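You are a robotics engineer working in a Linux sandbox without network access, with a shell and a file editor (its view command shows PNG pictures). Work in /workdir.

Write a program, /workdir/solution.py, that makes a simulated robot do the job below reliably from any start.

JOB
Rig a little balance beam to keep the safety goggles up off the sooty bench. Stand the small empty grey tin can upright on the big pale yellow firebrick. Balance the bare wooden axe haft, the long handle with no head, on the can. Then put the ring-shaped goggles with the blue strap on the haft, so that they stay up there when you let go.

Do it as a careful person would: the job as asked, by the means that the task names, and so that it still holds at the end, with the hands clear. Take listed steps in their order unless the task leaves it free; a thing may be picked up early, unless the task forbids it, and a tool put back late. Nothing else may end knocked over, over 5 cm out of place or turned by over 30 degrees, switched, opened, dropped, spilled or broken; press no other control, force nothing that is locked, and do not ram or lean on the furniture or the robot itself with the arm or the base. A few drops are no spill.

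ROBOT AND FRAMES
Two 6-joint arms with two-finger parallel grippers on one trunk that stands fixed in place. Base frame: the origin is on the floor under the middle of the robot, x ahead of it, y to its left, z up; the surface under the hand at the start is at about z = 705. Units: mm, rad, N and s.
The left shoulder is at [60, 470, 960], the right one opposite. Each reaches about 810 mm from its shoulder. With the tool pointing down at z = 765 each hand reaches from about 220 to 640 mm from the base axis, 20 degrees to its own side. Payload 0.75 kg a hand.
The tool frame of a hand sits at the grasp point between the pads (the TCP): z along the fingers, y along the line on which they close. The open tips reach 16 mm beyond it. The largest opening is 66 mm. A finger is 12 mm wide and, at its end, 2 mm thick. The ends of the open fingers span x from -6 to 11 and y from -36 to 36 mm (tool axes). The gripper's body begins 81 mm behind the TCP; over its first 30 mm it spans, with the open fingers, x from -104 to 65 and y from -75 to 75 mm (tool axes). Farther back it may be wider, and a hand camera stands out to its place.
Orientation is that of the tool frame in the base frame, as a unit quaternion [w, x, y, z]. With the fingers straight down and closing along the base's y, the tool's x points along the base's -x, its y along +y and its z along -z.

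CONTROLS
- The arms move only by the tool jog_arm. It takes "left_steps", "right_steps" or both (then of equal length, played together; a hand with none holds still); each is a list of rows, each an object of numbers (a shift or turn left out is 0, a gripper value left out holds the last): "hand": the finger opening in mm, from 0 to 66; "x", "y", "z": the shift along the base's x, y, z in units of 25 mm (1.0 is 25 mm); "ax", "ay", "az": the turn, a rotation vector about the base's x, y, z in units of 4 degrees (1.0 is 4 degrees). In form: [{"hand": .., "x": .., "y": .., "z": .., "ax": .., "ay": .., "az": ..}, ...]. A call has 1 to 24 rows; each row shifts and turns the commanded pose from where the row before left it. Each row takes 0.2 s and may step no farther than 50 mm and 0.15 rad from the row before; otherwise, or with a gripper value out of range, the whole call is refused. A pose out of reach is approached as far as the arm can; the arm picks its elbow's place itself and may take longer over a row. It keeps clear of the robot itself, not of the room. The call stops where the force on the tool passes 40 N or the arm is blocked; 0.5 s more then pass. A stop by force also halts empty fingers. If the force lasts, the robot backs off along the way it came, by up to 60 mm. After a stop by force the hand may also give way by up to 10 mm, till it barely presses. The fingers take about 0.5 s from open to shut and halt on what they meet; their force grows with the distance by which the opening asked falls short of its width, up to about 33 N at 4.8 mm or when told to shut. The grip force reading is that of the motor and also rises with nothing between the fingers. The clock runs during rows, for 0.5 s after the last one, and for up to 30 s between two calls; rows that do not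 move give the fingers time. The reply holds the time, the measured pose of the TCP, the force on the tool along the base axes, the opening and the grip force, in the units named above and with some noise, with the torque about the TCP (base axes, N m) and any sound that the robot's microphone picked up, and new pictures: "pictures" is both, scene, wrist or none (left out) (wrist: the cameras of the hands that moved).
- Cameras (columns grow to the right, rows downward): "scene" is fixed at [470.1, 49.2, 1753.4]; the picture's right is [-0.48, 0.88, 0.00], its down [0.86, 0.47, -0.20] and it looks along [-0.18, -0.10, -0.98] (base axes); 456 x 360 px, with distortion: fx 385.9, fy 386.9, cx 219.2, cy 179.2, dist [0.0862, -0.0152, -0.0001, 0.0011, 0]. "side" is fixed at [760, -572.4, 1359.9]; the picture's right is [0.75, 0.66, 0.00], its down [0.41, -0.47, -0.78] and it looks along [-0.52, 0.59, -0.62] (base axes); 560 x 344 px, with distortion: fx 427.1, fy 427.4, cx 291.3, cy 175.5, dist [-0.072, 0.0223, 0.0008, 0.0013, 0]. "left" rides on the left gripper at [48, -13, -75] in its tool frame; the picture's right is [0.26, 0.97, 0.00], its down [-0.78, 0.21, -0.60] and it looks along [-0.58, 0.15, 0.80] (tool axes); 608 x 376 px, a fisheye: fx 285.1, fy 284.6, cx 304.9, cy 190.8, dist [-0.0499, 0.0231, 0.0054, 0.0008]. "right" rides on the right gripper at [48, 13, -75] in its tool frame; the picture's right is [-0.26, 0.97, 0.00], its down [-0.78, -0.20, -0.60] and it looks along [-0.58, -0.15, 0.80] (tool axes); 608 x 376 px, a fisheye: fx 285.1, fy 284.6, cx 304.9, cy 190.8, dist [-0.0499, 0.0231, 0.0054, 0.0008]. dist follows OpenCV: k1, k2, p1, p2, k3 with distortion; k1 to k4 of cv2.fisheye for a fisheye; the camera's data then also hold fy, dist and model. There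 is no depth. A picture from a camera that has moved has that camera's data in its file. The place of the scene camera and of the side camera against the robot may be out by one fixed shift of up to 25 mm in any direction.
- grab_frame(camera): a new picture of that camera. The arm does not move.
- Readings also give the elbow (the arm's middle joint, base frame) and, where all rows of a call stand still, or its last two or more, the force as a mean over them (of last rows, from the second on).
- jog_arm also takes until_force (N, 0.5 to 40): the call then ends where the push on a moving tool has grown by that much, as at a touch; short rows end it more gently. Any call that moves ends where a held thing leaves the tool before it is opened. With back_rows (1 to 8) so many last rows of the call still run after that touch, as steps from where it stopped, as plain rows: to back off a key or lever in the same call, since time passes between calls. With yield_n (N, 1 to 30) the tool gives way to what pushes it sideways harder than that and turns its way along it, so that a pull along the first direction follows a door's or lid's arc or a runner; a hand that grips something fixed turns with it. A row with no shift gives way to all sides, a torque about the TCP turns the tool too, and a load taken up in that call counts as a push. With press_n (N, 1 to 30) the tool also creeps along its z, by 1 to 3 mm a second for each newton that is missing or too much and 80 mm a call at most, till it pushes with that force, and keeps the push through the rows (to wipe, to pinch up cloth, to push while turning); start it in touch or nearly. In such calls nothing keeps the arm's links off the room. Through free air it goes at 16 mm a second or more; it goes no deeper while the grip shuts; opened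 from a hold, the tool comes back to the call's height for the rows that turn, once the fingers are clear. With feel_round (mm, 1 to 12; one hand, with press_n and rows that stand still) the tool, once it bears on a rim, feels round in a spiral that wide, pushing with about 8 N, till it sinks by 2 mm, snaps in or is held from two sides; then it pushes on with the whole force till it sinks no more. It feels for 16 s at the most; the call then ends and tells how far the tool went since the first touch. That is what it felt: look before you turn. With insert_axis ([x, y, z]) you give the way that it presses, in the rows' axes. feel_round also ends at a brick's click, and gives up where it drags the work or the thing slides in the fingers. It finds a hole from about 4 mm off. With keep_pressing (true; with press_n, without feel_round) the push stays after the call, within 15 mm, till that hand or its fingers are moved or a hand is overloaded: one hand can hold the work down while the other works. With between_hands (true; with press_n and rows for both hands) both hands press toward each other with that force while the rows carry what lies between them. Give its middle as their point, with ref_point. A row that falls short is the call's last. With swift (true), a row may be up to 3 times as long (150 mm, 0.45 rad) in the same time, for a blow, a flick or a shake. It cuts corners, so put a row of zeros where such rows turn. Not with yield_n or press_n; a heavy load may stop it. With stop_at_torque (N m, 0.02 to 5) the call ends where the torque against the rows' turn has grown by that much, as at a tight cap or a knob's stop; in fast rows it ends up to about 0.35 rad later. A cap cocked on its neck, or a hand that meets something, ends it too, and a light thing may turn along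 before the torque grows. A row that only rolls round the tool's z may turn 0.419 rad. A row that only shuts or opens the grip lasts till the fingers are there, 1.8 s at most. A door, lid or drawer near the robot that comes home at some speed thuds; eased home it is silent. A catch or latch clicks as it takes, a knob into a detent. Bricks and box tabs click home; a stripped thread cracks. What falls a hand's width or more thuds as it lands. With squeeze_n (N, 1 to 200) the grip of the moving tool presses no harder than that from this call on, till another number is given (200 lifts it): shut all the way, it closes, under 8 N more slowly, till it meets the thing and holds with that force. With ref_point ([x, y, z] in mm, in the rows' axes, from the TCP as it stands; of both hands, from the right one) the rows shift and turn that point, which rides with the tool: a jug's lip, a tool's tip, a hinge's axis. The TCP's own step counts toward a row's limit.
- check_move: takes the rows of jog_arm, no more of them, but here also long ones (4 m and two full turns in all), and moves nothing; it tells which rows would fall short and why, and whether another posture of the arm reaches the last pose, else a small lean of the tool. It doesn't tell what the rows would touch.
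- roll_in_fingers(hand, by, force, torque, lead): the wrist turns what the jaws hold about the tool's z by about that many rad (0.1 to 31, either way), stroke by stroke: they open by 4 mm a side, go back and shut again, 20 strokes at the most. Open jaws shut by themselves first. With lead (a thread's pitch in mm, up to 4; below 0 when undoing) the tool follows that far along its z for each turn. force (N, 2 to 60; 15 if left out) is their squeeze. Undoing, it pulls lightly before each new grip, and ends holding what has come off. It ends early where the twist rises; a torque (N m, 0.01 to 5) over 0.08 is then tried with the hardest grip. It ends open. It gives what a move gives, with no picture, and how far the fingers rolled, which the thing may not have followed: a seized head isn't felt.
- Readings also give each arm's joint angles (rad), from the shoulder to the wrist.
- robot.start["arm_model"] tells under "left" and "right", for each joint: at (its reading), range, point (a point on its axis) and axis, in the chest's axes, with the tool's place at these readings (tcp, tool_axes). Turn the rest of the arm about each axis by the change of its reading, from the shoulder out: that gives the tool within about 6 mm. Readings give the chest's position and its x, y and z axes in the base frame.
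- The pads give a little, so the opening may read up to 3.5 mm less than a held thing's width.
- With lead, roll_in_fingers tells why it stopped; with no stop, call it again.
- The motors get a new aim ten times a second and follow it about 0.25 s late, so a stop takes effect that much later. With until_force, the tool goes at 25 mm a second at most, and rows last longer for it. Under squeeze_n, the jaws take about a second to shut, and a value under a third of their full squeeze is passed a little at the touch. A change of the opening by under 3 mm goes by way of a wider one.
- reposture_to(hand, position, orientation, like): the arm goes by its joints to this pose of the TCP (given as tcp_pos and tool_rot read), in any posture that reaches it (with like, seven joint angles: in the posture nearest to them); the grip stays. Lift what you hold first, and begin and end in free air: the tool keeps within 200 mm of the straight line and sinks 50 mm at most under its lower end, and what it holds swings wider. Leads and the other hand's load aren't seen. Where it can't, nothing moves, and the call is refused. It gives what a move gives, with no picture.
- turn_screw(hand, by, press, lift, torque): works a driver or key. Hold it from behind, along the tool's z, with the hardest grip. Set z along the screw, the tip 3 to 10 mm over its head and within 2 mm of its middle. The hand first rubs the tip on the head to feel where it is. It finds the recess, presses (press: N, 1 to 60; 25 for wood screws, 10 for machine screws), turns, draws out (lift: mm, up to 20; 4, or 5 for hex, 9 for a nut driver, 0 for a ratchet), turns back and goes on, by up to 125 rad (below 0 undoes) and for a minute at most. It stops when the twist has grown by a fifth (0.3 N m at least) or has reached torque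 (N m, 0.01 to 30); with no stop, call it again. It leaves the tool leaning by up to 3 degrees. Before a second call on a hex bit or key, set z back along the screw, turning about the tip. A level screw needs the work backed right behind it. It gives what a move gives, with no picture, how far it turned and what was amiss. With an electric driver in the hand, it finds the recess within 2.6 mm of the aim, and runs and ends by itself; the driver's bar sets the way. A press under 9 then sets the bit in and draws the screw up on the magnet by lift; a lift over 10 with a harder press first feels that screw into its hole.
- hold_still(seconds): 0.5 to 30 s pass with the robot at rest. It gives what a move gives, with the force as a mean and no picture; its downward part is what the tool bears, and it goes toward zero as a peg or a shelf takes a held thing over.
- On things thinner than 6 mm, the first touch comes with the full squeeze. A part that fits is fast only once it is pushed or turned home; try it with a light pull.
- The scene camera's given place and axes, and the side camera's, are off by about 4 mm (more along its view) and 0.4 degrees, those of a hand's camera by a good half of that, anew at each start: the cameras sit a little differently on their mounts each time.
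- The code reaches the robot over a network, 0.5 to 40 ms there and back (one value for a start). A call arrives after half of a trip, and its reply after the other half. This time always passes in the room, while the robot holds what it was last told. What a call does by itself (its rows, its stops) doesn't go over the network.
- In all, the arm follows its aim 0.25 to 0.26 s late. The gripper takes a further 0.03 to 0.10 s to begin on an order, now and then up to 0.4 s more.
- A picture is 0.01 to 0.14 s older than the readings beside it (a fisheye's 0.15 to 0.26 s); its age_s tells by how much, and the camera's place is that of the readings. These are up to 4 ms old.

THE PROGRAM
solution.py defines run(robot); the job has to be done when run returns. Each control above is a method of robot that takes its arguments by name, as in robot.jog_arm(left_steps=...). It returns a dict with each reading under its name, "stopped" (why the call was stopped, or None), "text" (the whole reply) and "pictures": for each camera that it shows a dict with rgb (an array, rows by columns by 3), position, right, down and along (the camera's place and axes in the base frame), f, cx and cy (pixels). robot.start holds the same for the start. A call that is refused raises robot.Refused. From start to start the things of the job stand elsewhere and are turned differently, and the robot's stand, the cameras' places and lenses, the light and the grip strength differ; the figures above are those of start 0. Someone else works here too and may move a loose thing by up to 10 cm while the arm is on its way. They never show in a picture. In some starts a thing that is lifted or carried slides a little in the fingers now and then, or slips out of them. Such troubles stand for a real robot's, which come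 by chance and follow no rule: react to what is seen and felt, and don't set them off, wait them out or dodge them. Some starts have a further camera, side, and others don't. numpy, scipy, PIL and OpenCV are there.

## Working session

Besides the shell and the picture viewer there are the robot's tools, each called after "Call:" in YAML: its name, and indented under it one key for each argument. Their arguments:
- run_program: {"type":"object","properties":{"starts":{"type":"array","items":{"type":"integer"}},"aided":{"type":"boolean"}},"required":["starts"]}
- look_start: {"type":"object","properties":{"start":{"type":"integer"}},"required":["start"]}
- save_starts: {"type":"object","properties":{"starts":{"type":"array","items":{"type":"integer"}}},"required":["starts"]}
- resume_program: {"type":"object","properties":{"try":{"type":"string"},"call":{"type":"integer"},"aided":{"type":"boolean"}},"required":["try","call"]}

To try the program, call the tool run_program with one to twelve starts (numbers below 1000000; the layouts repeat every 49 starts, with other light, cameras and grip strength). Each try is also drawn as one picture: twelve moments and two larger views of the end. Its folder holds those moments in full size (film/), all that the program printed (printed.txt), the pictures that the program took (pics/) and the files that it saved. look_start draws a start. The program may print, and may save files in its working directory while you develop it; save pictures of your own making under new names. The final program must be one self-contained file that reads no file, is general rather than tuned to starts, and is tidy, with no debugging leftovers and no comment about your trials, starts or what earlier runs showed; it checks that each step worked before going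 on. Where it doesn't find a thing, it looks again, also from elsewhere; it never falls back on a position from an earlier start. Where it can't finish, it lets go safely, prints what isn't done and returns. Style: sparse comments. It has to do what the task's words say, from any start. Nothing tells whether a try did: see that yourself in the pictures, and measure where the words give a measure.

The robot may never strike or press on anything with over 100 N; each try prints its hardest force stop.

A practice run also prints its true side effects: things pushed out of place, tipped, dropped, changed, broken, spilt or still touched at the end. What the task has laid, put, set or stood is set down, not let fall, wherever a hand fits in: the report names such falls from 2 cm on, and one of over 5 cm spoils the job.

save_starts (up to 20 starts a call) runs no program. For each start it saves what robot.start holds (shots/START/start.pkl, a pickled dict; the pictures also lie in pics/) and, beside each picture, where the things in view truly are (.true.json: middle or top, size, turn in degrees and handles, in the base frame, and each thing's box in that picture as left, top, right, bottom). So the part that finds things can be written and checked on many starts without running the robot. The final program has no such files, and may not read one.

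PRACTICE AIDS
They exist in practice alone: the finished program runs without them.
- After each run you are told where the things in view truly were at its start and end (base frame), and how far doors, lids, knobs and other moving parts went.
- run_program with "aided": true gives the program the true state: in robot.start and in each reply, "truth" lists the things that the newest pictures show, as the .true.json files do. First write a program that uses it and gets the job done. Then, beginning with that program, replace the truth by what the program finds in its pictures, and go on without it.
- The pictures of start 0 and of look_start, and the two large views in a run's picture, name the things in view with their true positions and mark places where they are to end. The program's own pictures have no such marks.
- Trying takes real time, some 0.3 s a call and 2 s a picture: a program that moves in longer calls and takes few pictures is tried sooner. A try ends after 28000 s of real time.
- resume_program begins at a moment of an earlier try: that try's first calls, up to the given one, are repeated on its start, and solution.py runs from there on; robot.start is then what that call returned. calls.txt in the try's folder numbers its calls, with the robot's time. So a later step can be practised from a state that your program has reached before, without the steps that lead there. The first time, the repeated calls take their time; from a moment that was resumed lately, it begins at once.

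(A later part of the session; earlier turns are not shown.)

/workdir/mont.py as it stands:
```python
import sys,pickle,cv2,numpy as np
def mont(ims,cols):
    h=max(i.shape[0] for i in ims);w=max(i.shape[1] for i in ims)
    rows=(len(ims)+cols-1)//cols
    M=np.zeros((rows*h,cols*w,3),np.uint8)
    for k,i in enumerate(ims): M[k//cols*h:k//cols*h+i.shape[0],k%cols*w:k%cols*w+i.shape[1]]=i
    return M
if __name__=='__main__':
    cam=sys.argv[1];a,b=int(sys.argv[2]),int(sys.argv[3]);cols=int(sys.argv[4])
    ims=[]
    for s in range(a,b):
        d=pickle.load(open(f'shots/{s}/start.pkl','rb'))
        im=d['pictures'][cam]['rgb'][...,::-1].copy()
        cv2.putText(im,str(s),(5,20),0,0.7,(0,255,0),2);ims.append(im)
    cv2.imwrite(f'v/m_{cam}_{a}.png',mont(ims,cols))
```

View /workdir/v/m_scene_0.png

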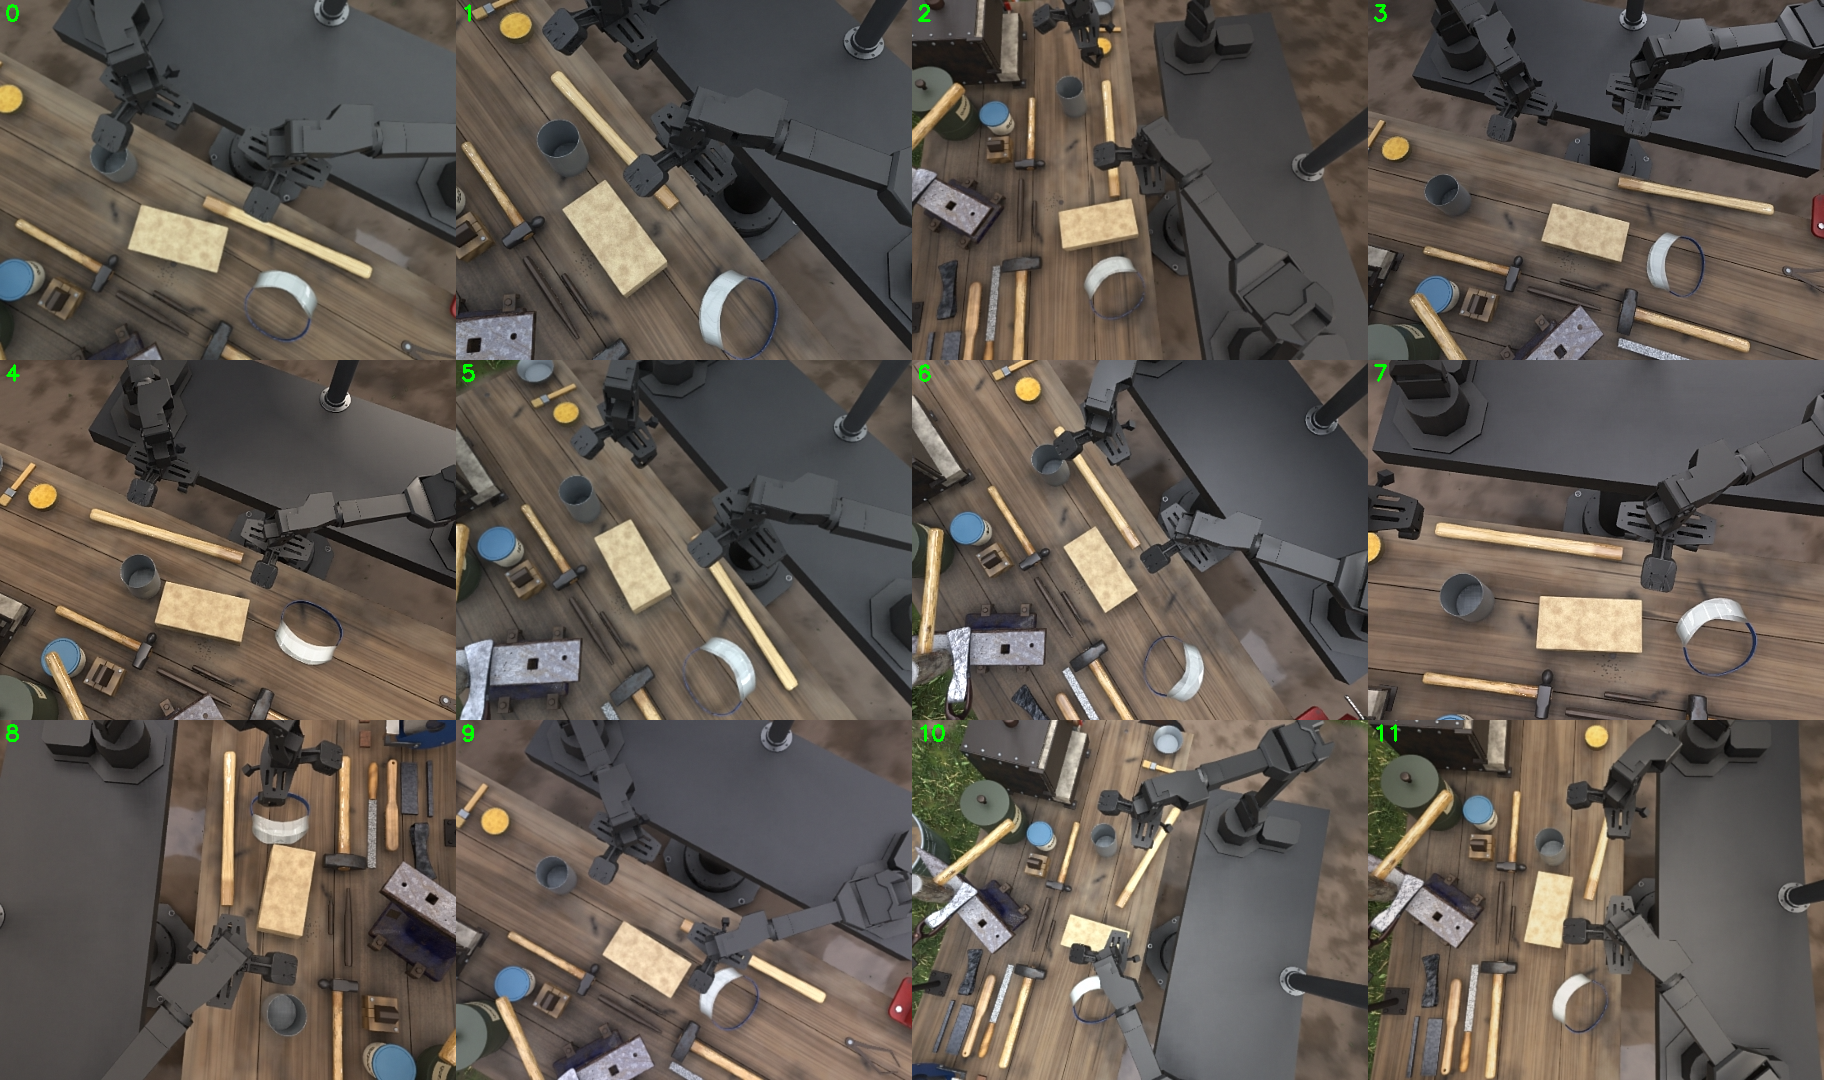

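View /workdir/v/m_side_0.png

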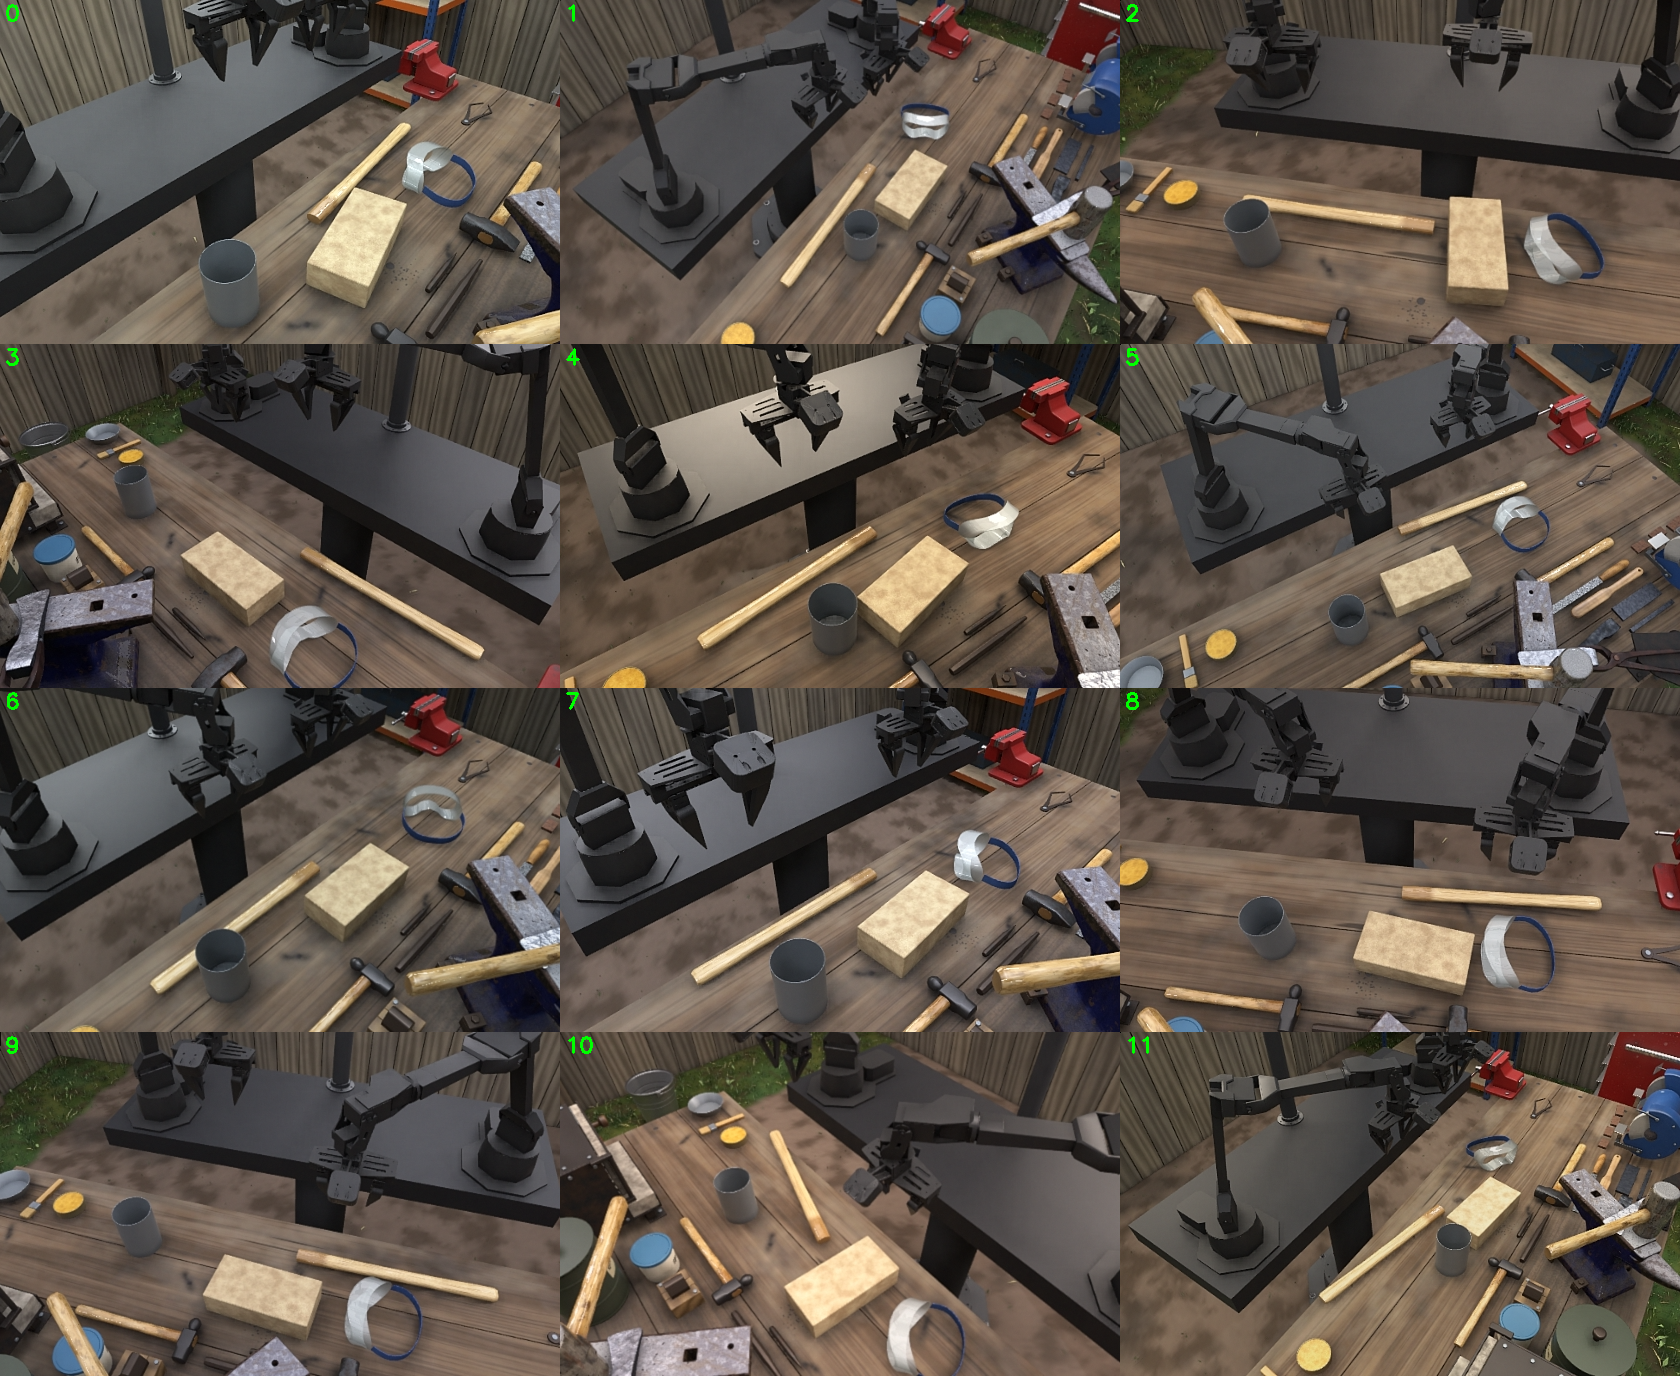

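View /workdir/v/m_left_0.png

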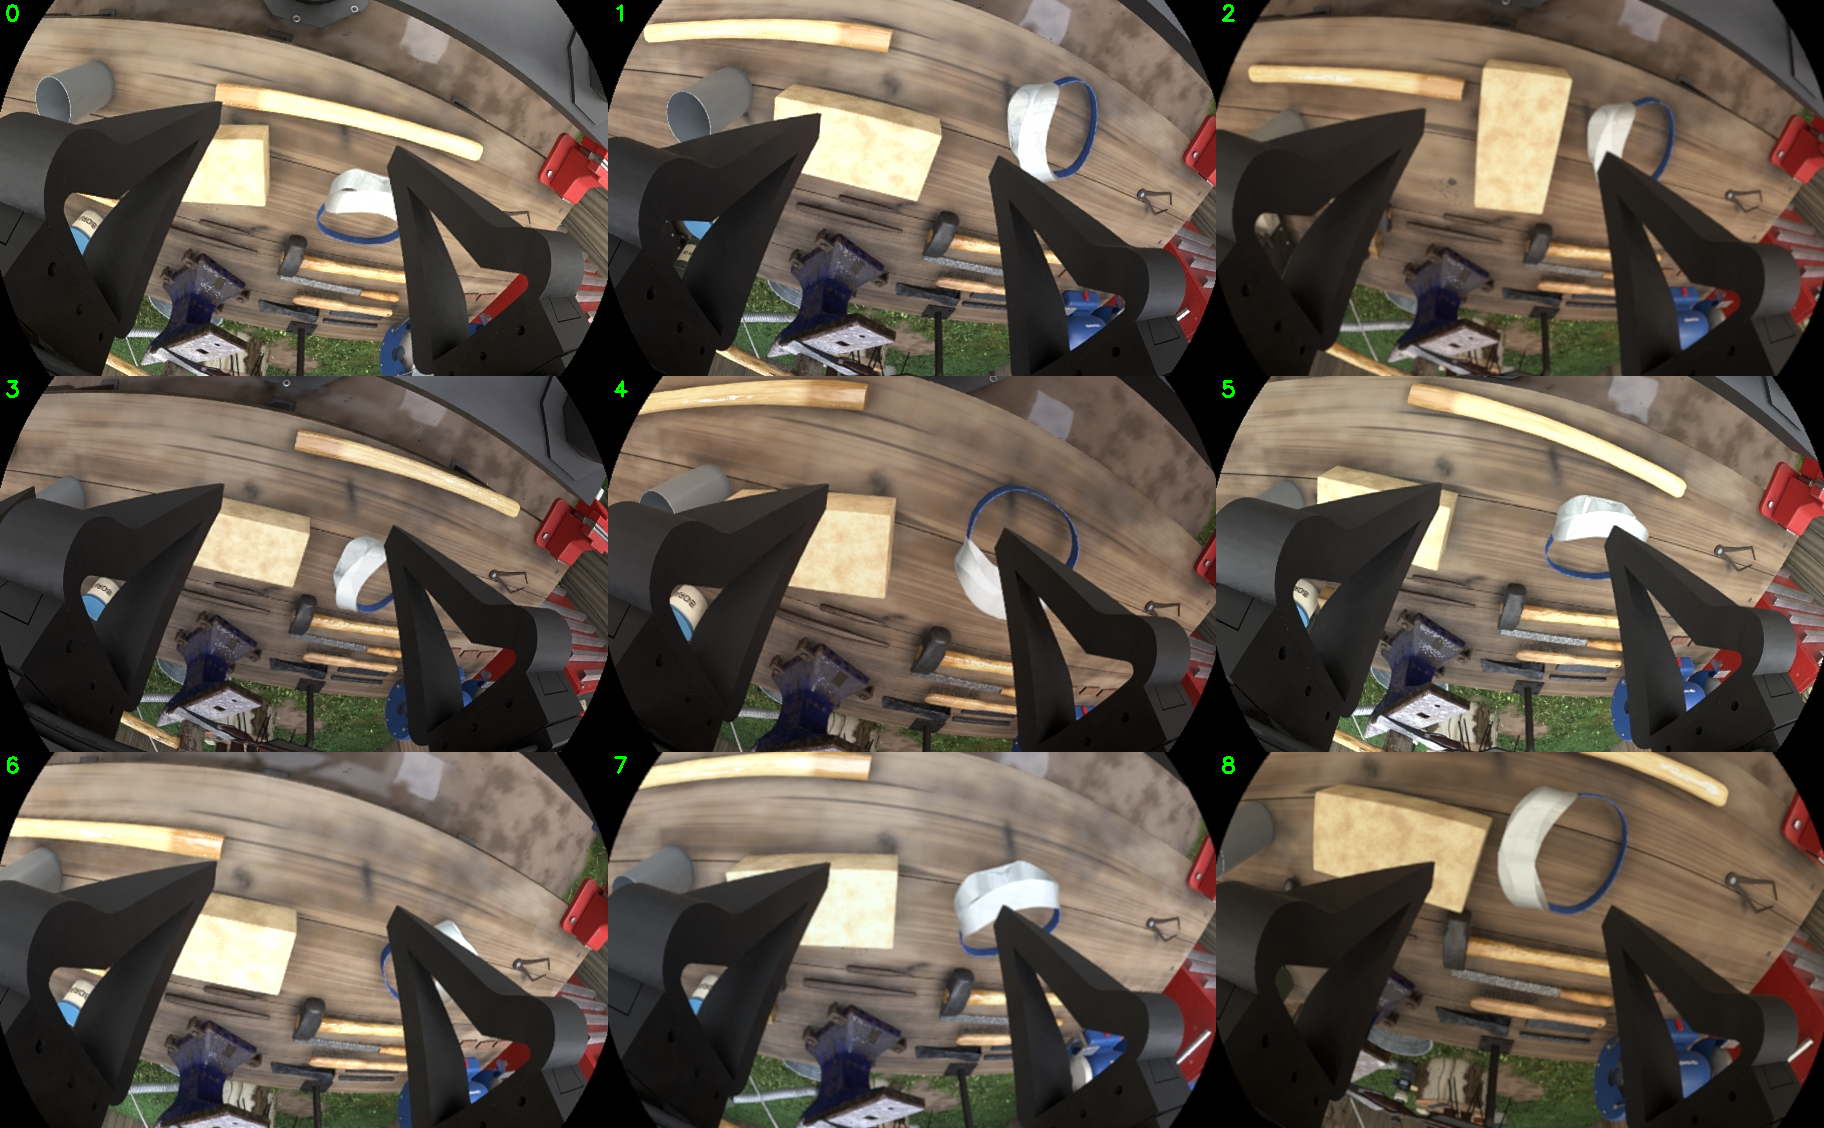

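```bash
cd /workdir && cat > crops.py <<'E'
import sys,pickle,cv2,numpy as np,json
from mont import mont
name=sys.argv[1];cam=sys.argv[2];ss=[int(x) for x in sys.argv[3].split(',')]
ims=[]
for s in ss:
    d=pickle.load(open(f'shots/{s}/start.pkl','rb'))
    t=[t for t in json.load(open(f'shots/{s}/pics/000_{cam}.true.json'))['things'] if t['name']==name]
    if not t or 'box' not in t[0]: continue
    l,tp,r,b=t[0]['box'];im=d['pictures'][cam]['rgb'][...,::-1]
    R=max(r-l,b-tp)*0.6;cx=(l+r)/2;cy=(tp+b)/2
    k=300/(2*R)
    M=np.array([[k,0,150-k*cx],[0,k,150-k*cy]])
    c=cv2.warpAffine(im,M,(300,300),flags=cv2.INTER_CUBIC)
    cv2.putText(c,f"{s} {t[0]['yaw']}",(5,20),0,0.6,(0,255,0),2);ims.append(c)
cv2.imwrite('v/crop.png',mont(ims,5))
E
python3 crops.py "safety goggles" side 0,1,2,3,4,6,7,8,9,12,13,14,15,16,17
```

```text
(no output)
```

View /workdir/v/crop.png

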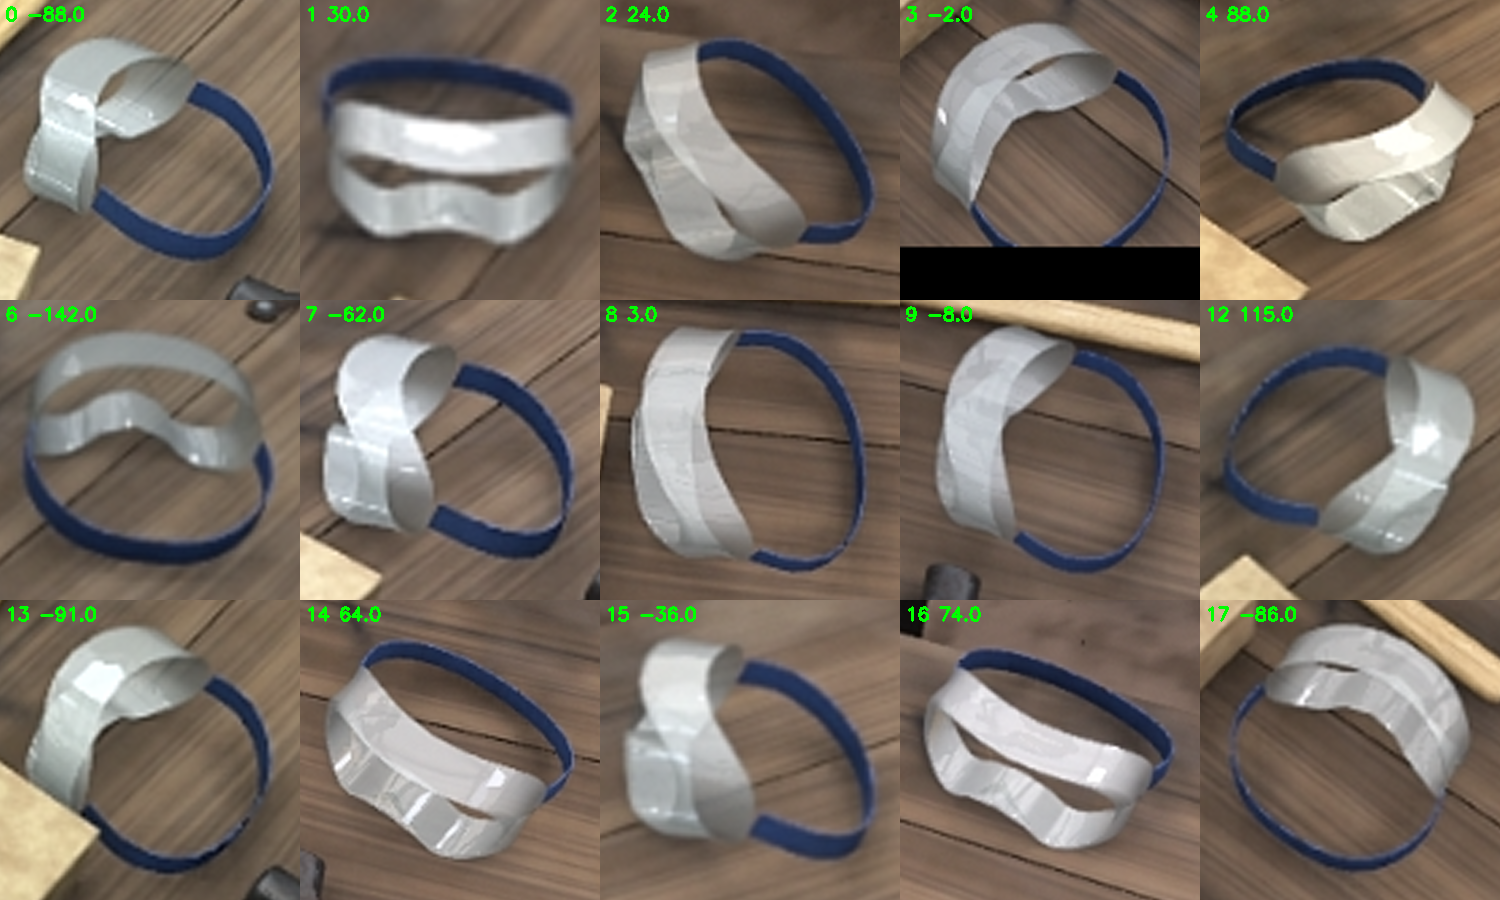

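```bash
cd /workdir && cat > solution.py <<'E'
import numpy as np, pickle, os, sys, time
from scipy.spatial.transform import Rotation as Rot
def quat(q): return Rot.from_quat([q[1],q[2],q[3],q[0]]).as_matrix()
def tool(head,tilt,roll=0):
    h=np.radians(head);t=np.radians(tilt)
    return Rot.from_rotvec([0,0,h]).as_matrix()@Rot.from_rotvec([0,-t,0]).as_matrix()@np.diag([-1.,1,-1])@Rot.from_rotvec([0,0,np.radians(roll)]).as_matrix()
LOG=[]
class Arm:
    def __init__(s,robot,side):
        s.r=robot;s.side=side;s.p=np.array(robot.start[side+'_tcp_pos']);s.R=quat(robot.start[side+'_tool_rot'])
    def go(s,p,R,still=1,**k):
        p=np.array(p,float);d=p-s.p;w=Rot.from_matrix(R@s.R.T).as_rotvec()
        n=int(max(1,np.ceil(np.linalg.norm(d)/35),np.ceil(np.linalg.norm(w)/0.12)))
        rows=[dict(zip(['x','y','z','ax','ay','az'],[*map(float,d/n/25),*map(float,np.degrees(w)/n/4)]))]*n+[{}]*still
        while rows:
            o=s.r.jog_arm(**{s.side+'_steps':rows[:24]},**k);rows=rows[24:]
        s.p=p;s.R=R
        m=np.array(o[s.side+'_tcp_pos']);e=np.degrees(Rot.from_matrix(quat(o[s.side+'_tool_rot'])@R.T).as_rotvec())
        print(s.side,round(o['time'],1),p.round(),'err',(m-p).round(1),e.round(1),o[s.side+'_contact_force'],o['stopped'])
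        return o
def run(robot):
    print(os.getcwd(),os.path.exists('/workdir/mont.py'))
    print(robot.start.keys())
    T={t['name']:t for t in robot.start['truth']}
    LOG.append(('start',robot.start))
    L=Arm(robot,'left');R=Arm(robot,'right')
    b=np.array(T['yellow firebrick']['centre']);g=np.array(T['safety goggles']['centre'])
    def shot(a,p,Rm):
        a.go(p,Rm,still=2)
        o=robot.grab_frame(camera=a.side);LOG.append((a.side,o))
        return o
    R.go([300,-420,1080],tool(0,0))
    for p,h,t,r in [([330,200,1000],-30,0,0),([380,100,980],-45,10,0),([400,120,950],-45,25,0),([440,60,940],-45,30,0),([380,100,1000],0,0,0),([420,200,980],-80,10,0),([380,250,900],0,0,0),([400,300,950],-20,-15,0),([330,150,950],-10,20,0),([330,200,1000],-30,0,0)]:
        o=shot(L,p,tool(h,t,r))
    print(o['text'])
    L.go([300,420,1080],tool(0,0))
    for p,h,t,r in [([330,-200,1000],30,0,0),([380,-100,980],45,10,0),([400,-120,950],45,25,0),([440,-60,940],45,30,0),([380,-100,1000],0,0,0),([420,-200,980],80,10,0),([330,-250,950],0,0,0),([400,-300,950],20,-15,0),([330,-150,950],10,20,0),([330,-200,1000],30,0,0)]:
        shot(R,p,tool(h,t,r))
    R.go([300,-420,1080],tool(0,0))
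    LOG.append(('scene',robot.grab_frame(camera='scene')))
    pickle.dump(LOG,open('log.pkl','wb'))
E
```

```text
(no output)
```

Call:
run_program:
  starts: [1]
  aided: true

```text
start 1: the program ran to its end; ended at 51 s after 44 calls; force stops 0; side effects: none; picture: runs/004_start1/film.png
truly, at the start (base frame, mm): tin water can middle [475.0, -232.0, 765.0], turned 92.0 degrees; yellow firebrick middle [500.0, 0.0, 737.0], turned -90.0 degrees; hickory axe haft middle [364.0, -214.0, 716.0], turned -87.0 degrees; safety goggles middle [389.0, 286.0, 742.0], turned 30.0 degrees; centre punch middle [635.0, 50.0, 711.0], turned 0.0 degrees
truly, at the end (base frame, mm): tin water can middle [475.0, -232.0, 765.0], turned 92.0 degrees; yellow firebrick middle [500.0, 0.0, 737.0], turned -90.0 degrees; hickory axe haft middle [364.0, -214.0, 716.0], turned -87.0 degrees; safety goggles middle [389.0, 286.0, 742.0], turned 30.0 degrees; beeswax tin middle [380.0, -620.0, 716.0], turned -90.0 degrees
truly, parts that move: calliper leg turns from 0 (shut) to 60 (open) degrees: 0 at the start, 0 to 0 on the way, 0 at the end
 True
dict_keys(['stopped', 'text', 'time', 'left_tcp_pos', 'left_tool_rot', 'left_contact_force', 'left_moment', 'left_grip_width', 'left_grasp_force', 'left_joint angles', 'left_elbow', 'right_tcp_pos', 'right_tool_rot', 'right_contact_force', 'right_moment', 'right_grip_width', 'right_grasp_force', 'right_joint angles', 'right_elbow', 'chest position', 'chest axes', 'truth', 'pictures', 'arm_model'])
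right 2.4 [ 300. -420. 1080.] err [4.4 1.8 4.2] [ 0.3  0.  -0.1] [12.9, 3.0, 6.3] None
left 4.3 [ 330.  200. 1000.] err [-1.  -0.6 -1.7] [ 0.2  1.2 -0. ] [11.3, -12.7, 4.1] None
left 6.0 [380. 100. 980.] err [-1.   3.2  3.5] [-0.1  1.1  0.1] [-10.3, 13.2, -3.4] None
left 7.6 [400. 120. 950.] err [-1.7  1.1 -7.2] [ 0.3  1.9 -0.4] [10.7, -13.4, -0.1] None
left 9.1 [440.  60. 940.] err [-3.2  5.5  3.6] [-0.2  1.1 -0.5] [-9.7, 12.9, 0.2] None
left 11.7 [ 380.  100. 1000.] err [-2.   1.6  5. ] [-0.5 -0.2 -0.3] [-13.5, 14.8, -6.7] None
left 15.0 [420. 200. 980.] err [-1.8  0.2 -6.7] [ 0.6  3.  -0.3] [14.7, -10.6, 1.1] None
left 18.4 [380. 250. 900.] err [-2.2  1.5  0.5] [-0.2  0.6  0. ] [10.9, -6.3, -1.1] None
left 20.1 [400. 300. 950.] err [-3.8  0.3  6. ] [-1.   0.3  0.3] [-13.9, 6.4, -3.4] None
left 22.2 [330. 150. 950.] err [-0.5  1.7 -1.2] [ 0.1  0.7 -0.2] [6.3, -7.7, 0.8] None
left 24.1 [ 330.  200. 1000.] err [-1.8  0.6  1. ] [-0.5  0.8 -0. ] [-6.8, 5.4, -6.2] None
taken
left 26.3 [ 300.  420. 1080.] err [-0.7 -1.4  2.1] [-0.8  0.6  0. ] [4.8, -2.6, -3.8] None
right 28.6 [ 330. -200. 1000.] err [-0.8 -4.   1.3] [ 0.2  0.5 -0.3] [-10.3, -10.5, -3.9] None
right 30.4 [ 380. -100.  980.] err [-1.7 -4.5  1.3] [ 0.1  1.1 -0.2] [-11.4, -13.4, -3.2] None
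right 31.9 [ 400. -120.  950.] err [ -1.3  -1.6 -10.4] [-0.7  1.7  0.4] [12.5, 14.2, 0.6] None
right 33.4 [440. -60. 940.] err [-3.2 -6.3 -0.1] [0.  0.9 0.4] [-11.0, -13.2, -0.9] None
right 36.0 [ 380. -100. 1000.] err [-1.6 -1.8  1.1] [ 0.2 -0.3  0.7] [-15.6, -16.4, -8.1] None
right 39.3 [ 420. -200.  980.] err [ -0.6   0.1 -10.3] [-0.6  2.6 -0. ] [16.8, 11.3, 2.5] None
right 42.7 [ 330. -250.  950.] err [ 0.8 -1.4 -3. ] [0.  0.5 0.2] [13.2, 8.8, -0.5] None
right 44.4 [ 400. -300.  950.] err [-3.6 -1.8  3.7] [ 0.8  0.1 -0.1] [-15.7, -6.7, -5.0] None
right 46.5 [ 330. -150.  950.] err [-0.2 -1.2 -3.9] [-0.4  0.5  0.2] [9.0, 13.0, 2.0] None
right 48.5 [ 330. -200. 1000.] err [-1.2 -1.3 -2.7] [-0.   0.6 -0.2] [-6.5, -5.8, -7.4] None
right 50.6 [ 300. -420. 1080.] err [2.6 0.8 1.6] [0.6 0.3 0.2] [9.4, 2.7, 2.1] None
```

```bash
cd /workdir && ls runs/004_start1 runs/004_start1/pics | head -30; head -5 runs/004_start1/calls.txt | cut -c1-300; python3 -c "
import pickle,cv2
from mont import mont
L=pickle.load(open('runs/004_start1/log.pkl','rb'))
print(L[1][1].keys()); print(L[1][1]['truth'])
ims=[o['pictures'][k]['rgb'][...,::-1] for k,o in L[1:10]]
cv2.imwrite('v/a.png',mont(ims,3))
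"
```

```text
runs/004_start1:
calls.txt
film
film.png
log.pkl
pics
printed.txt
solution.py

runs/004_start1/pics:
000_left.json
000_left.png
000_right.json
000_right.png
000_scene.json
000_scene.png
000_side.json
000_side.png
003_left.json
003_left.png
006_left.json
006_left.png
008_left.json
008_left.png
010_left.json
010_left.png
013_left.json
013_left.png
015_left.json
015_left.png
1 2.4 s jog_arm
2 4.3 s jog_arm
3 4.3 s grab_frame
4 6.0 s jog_arm
5 6.0 s grab_frame
dict_keys(['stopped', 'text', 'taken', 'truth', 'pictures'])
[{'name': 'tin water can', 'centre': [475.0, -232.0, 765.0], 'size': [90.0, 90.0, 120.0], 'yaw': 92.0, 'tilt': 0, 'foot_top_z': [705.0, 825.0]}, {'name': 'yellow firebrick', 'centre': [500.0, 0.0, 737.0], 'size': [230.0, 114.0, 64.0], 'yaw': -90.0, 'tilt': 0, 'foot_top_z': [705.0, 769.0]}, {'name': 'hickory axe haft', 'centre': [364.0, -214.0, 716.0], 'size': [460.0, 35.0, 23.0], 'yaw': -87.0, 'tilt': 5, 'foot_top_z': [703.0, 729.0]}, {'name': 'safety goggles', 'centre': [389.0, 286.0, 742.0], 'size': [164.0, 159.0, 76.0], 'yaw': 30.0, 'tilt': 1, 'foot_top_z': [704.0, 781.0]}, {'name': 'beeswax tin', 'centre': [380.0, -620.0, 716.0], 'size': [80.0, 80.0, 22.0], 'yaw': -90.0, 'tilt': 0, 'foot_top_z': [705.0, 727.0]}, {'name': 'cross-pein hammer', 'centre': [665.0, 340.0, 721.0], 'size': [340.0, 115.0, 38.0], 'yaw': -90.0, 'tilt': 1, 'foot_top_z': [697.0, 744.0]}, {'name': 'centre punch', 'centre': [635.0, 50.0, 711.0], 'size': [14.0, 14.0, 120.0], 'yaw': 0.0, 'tilt': 90, 'foot_top_z': [702.0, 721.0]}]
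```

View /workdir/v/a.png

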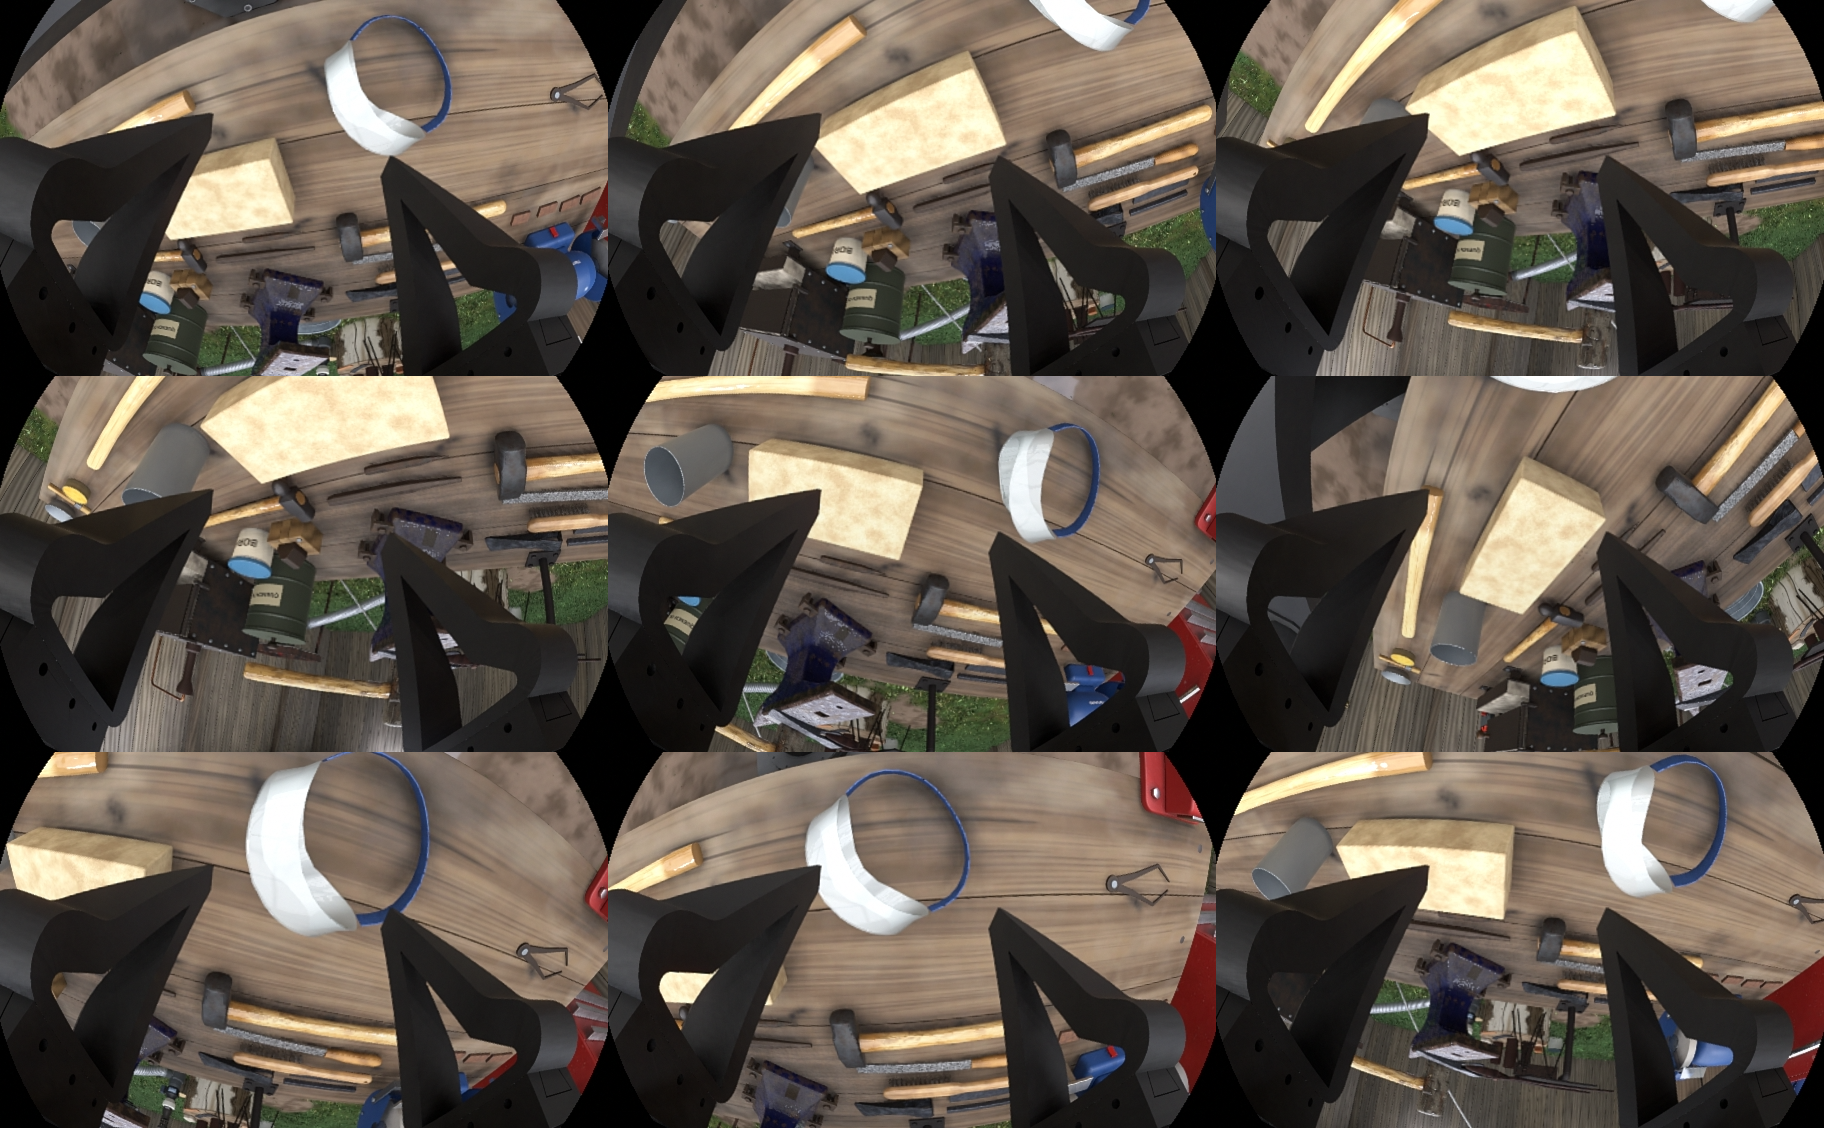

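```bash
cd /workdir && cat > kin.py <<'E'
import numpy as np
from scipy.spatial.transform import Rotation as Rot
def rot(v): return Rot.from_rotvec(np.asarray(v,float)).as_matrix()
def rotvec(R): return Rot.from_matrix(R).as_rotvec()
def quat(q): return Rot.from_quat([q[1],q[2],q[3],q[0]]).as_matrix()
def tool(head,tilt,roll=0):
    h=np.radians(head);t=np.radians(tilt)
    return rot([0,0,h])@rot([0,-t,0])@np.diag([-1.,1,-1])@rot([0,0,np.radians(roll)])
J=[0,1,3,4,5,6]
class Kin:
    def __init__(s,start,side):
        m=start['arm_model'][side]
        C=np.array(start['chest axes']).T;c=np.array(start['chest position'])
        s.at=np.array(m['at'])[J];s.rng=np.array(m['range'])[J]
        s.pt=np.array(m['point'])[J]@C.T+c;a=np.array(m['axis'])[J]@C.T;s.ax=a/np.linalg.norm(a,axis=1)[:,None]
        s.p0=C@np.array(m['tcp'])+c;s.R0=Rot.from_matrix(C@np.array(m['tool_axes']).T).as_matrix()
    def fk(s,q,jac=False):
        R=np.eye(3);t=np.zeros(3);A=[];P=[]
        for i in range(6):
            A.append(R@s.ax[i]);P.append(R@s.pt[i]+t)
            Q=rot(s.ax[i]*(q[i]-s.at[i]));t=t+R@(s.pt[i]-Q@s.pt[i]);R=R@Q
        p=R@s.p0+t
        if not jac: return p,R@s.R0
        A=np.array(A);return p,R@s.R0,np.vstack([np.cross(A,p-np.array(P)).T,A.T])
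    def ik(s,p,R,q):
        q=np.array(q,float)
        for _ in range(40):
            a,B,Jm=s.fk(q,True);e=np.r_[p-a,200*rotvec(R@B.T)];Jm[3:]*=200
            if np.linalg.norm(e)<1e-3:break
            d=np.linalg.solve(Jm.T@Jm+4*np.eye(6),Jm.T@e);q+=d*min(1,.4/np.abs(d).max())
        return q,np.linalg.norm(e)
E
cat > dev.py <<'E'
import pickle
class Logger:
    def __init__(s,robot):
        s._r=robot;s.start=robot.start;s.Refused=robot.Refused;s.log=[('start',{},robot.start)]
    def __getattr__(s,n):
        f=getattr(s._r,n)
        def g(**k):
            o=f(**k);s.log.append((n,k,o));return o
        return g
    def note(s,*a): s.log.append(('note',a,{}))
    def save(s): pickle.dump(s.log,open('log.pkl','wb'))
E
cat > solution.py <<'E'
import sys; sys.path.insert(0,'/workdir')
import numpy as np
from kin import *
from dev import Logger
class Arm:
    def __init__(s,robot,side):
        s.r=robot;s.side=side;s.p=np.array(robot.start[side+'_tcp_pos']);s.R=quat(robot.start[side+'_tool_rot'])
        s.k=Kin(robot.start,side)
    def go(s,p,R,still=1,**k):
        p=np.array(p,float);d=p-s.p;w=rotvec(R@s.R.T)
        n=int(max(1,np.ceil(np.linalg.norm(d)/35),np.ceil(np.linalg.norm(w)/0.12)))
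        rows=[dict(zip(['x','y','z','ax','ay','az'],[*map(float,d/n/25),*map(float,np.degrees(w)/n/4)]))]*n+[{}]*still
        while rows:
            o=s.r.jog_arm(**{s.side+'_steps':rows[:24]},**(k if len(rows)<=24 else {}));rows=rows[24:]
        s.p=p;s.R=R
        s.r.note('cmd',s.side,p,R)
        return o
def run(robot):
    robot=Logger(robot)
    T={t['name']:t for t in robot.start['truth']}
    L=Arm(robot,'left');R=Arm(robot,'right')
    g=np.array(T['safety goggles']['centre'])
    R.go([300,-420,1080],tool(0,0))
    for dist,t in [(130,-10),(130,25)]:
      for h in [-170,-135,-100,-65,-30,5,40,75][::1 if t<0 else -1]:
        Rm=tool(h,t);look=Rm@np.array([-.58,.15,.8]);look=look+[0,0,-.25];look/=np.linalg.norm(look)
        p=g-look*(dist+90)-Rm@np.array([48,-13,-75]);p[2]=max(p[2],825)
        if p[0]<270 or p[0]>560: continue
        L.go(p,Rm,still=2,pictures='wrist')
    L.go([400,200,950],tool(-30,10))
    for d in [[0,0,-20],[0,0,-2],[0,0,-2],[0,0,2],[0,0,2],[0,0,2],[0,0,2],[0,0,2],[0,0,2],[0,0,2],[0,0,2],[20,0,0],[-2,0,0],[-2,0,0],[-2,0,0],[-2,0,0],[-2,0,0],[0,20,0],[0,-2,0],[0,-2,0],[0,-2,0],[0,-2,0],[0,0,0],[0,0,0]]:
        L.go(L.p+d,L.R)
    robot.save()
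E
```

```text
(no output)
```

Call:
run_program:
  starts: [14]
  aided: true

```text
start 14: the program ran to its end; ended at 64 s after 42 calls; force stops 0; side effects: none; picture: runs/005_start14/film.png
truly, at the start (base frame, mm): tin water can middle [512.0, -270.0, 765.0], turned 97.0 degrees; yellow firebrick middle [490.0, -46.0, 737.0], turned -107.0 degrees; hickory axe haft middle [355.0, -262.0, 716.0], turned -92.0 degrees; safety goggles middle [487.0, 278.0, 742.0], turned 64.0 degrees; lid middle [755.0, -310.0, 781.0], turned -90.0 degrees; forge door middle [735.0, -600.0, 887.0], turned to 0.0 degrees (shut 0.0, open 100.0); centre punch middle [635.0, 50.0, 711.0], turned 0.0 degrees; beeswax tin middle [380.0, -620.0, 716.0], turned -90.0 degrees; ball-pein hammer middle [650.0, -267.0, 717.0], turned 90.0 degrees; borax tub middle [755.0, -310.0, 744.0], turned -90.0 degrees; round hot punch middle [680.0, 15.0, 714.0], turned 0.0 degrees; bottom fuller middle [750.0, -200.0, 749.0], turned -90.0 degrees; cross-pein hammer middle [665.0, 340.0, 721.0], turned -90.0 degrees
truly, at the end (base frame, mm): tin water can middle [512.0, -270.0, 765.0], turned 97.0 degrees; yellow firebrick middle [490.0, -46.0, 737.0], turned -107.0 degrees; hickory axe haft middle [355.0, -262.0, 716.0], turned -92.0 degrees; safety goggles middle [515.0, 336.0, 742.0], turned 75.0 degrees; cross-pein hammer middle [665.0, 340.0, 721.0], turned -90.0 degrees; centre punch middle [635.0, 50.0, 711.0], turned 0.0 degrees; round hot punch middle [680.0, 15.0, 714.0], turned 0.0 degrees; beeswax tin middle [380.0, -620.0, 716.0], turned -90.0 degrees; flat file middle [745.0, 339.0, 714.0], turned -90.0 degrees
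truly, parts that move: forge door turns from 0 (shut) to 100 (open) degrees: 0 at the start, 0 to 0 on the way, 0 at the end; calliper leg turns from 0 (shut) to 60 (open) degrees: 0 at the start, 0 to 0 on the way, 0 at the end
```

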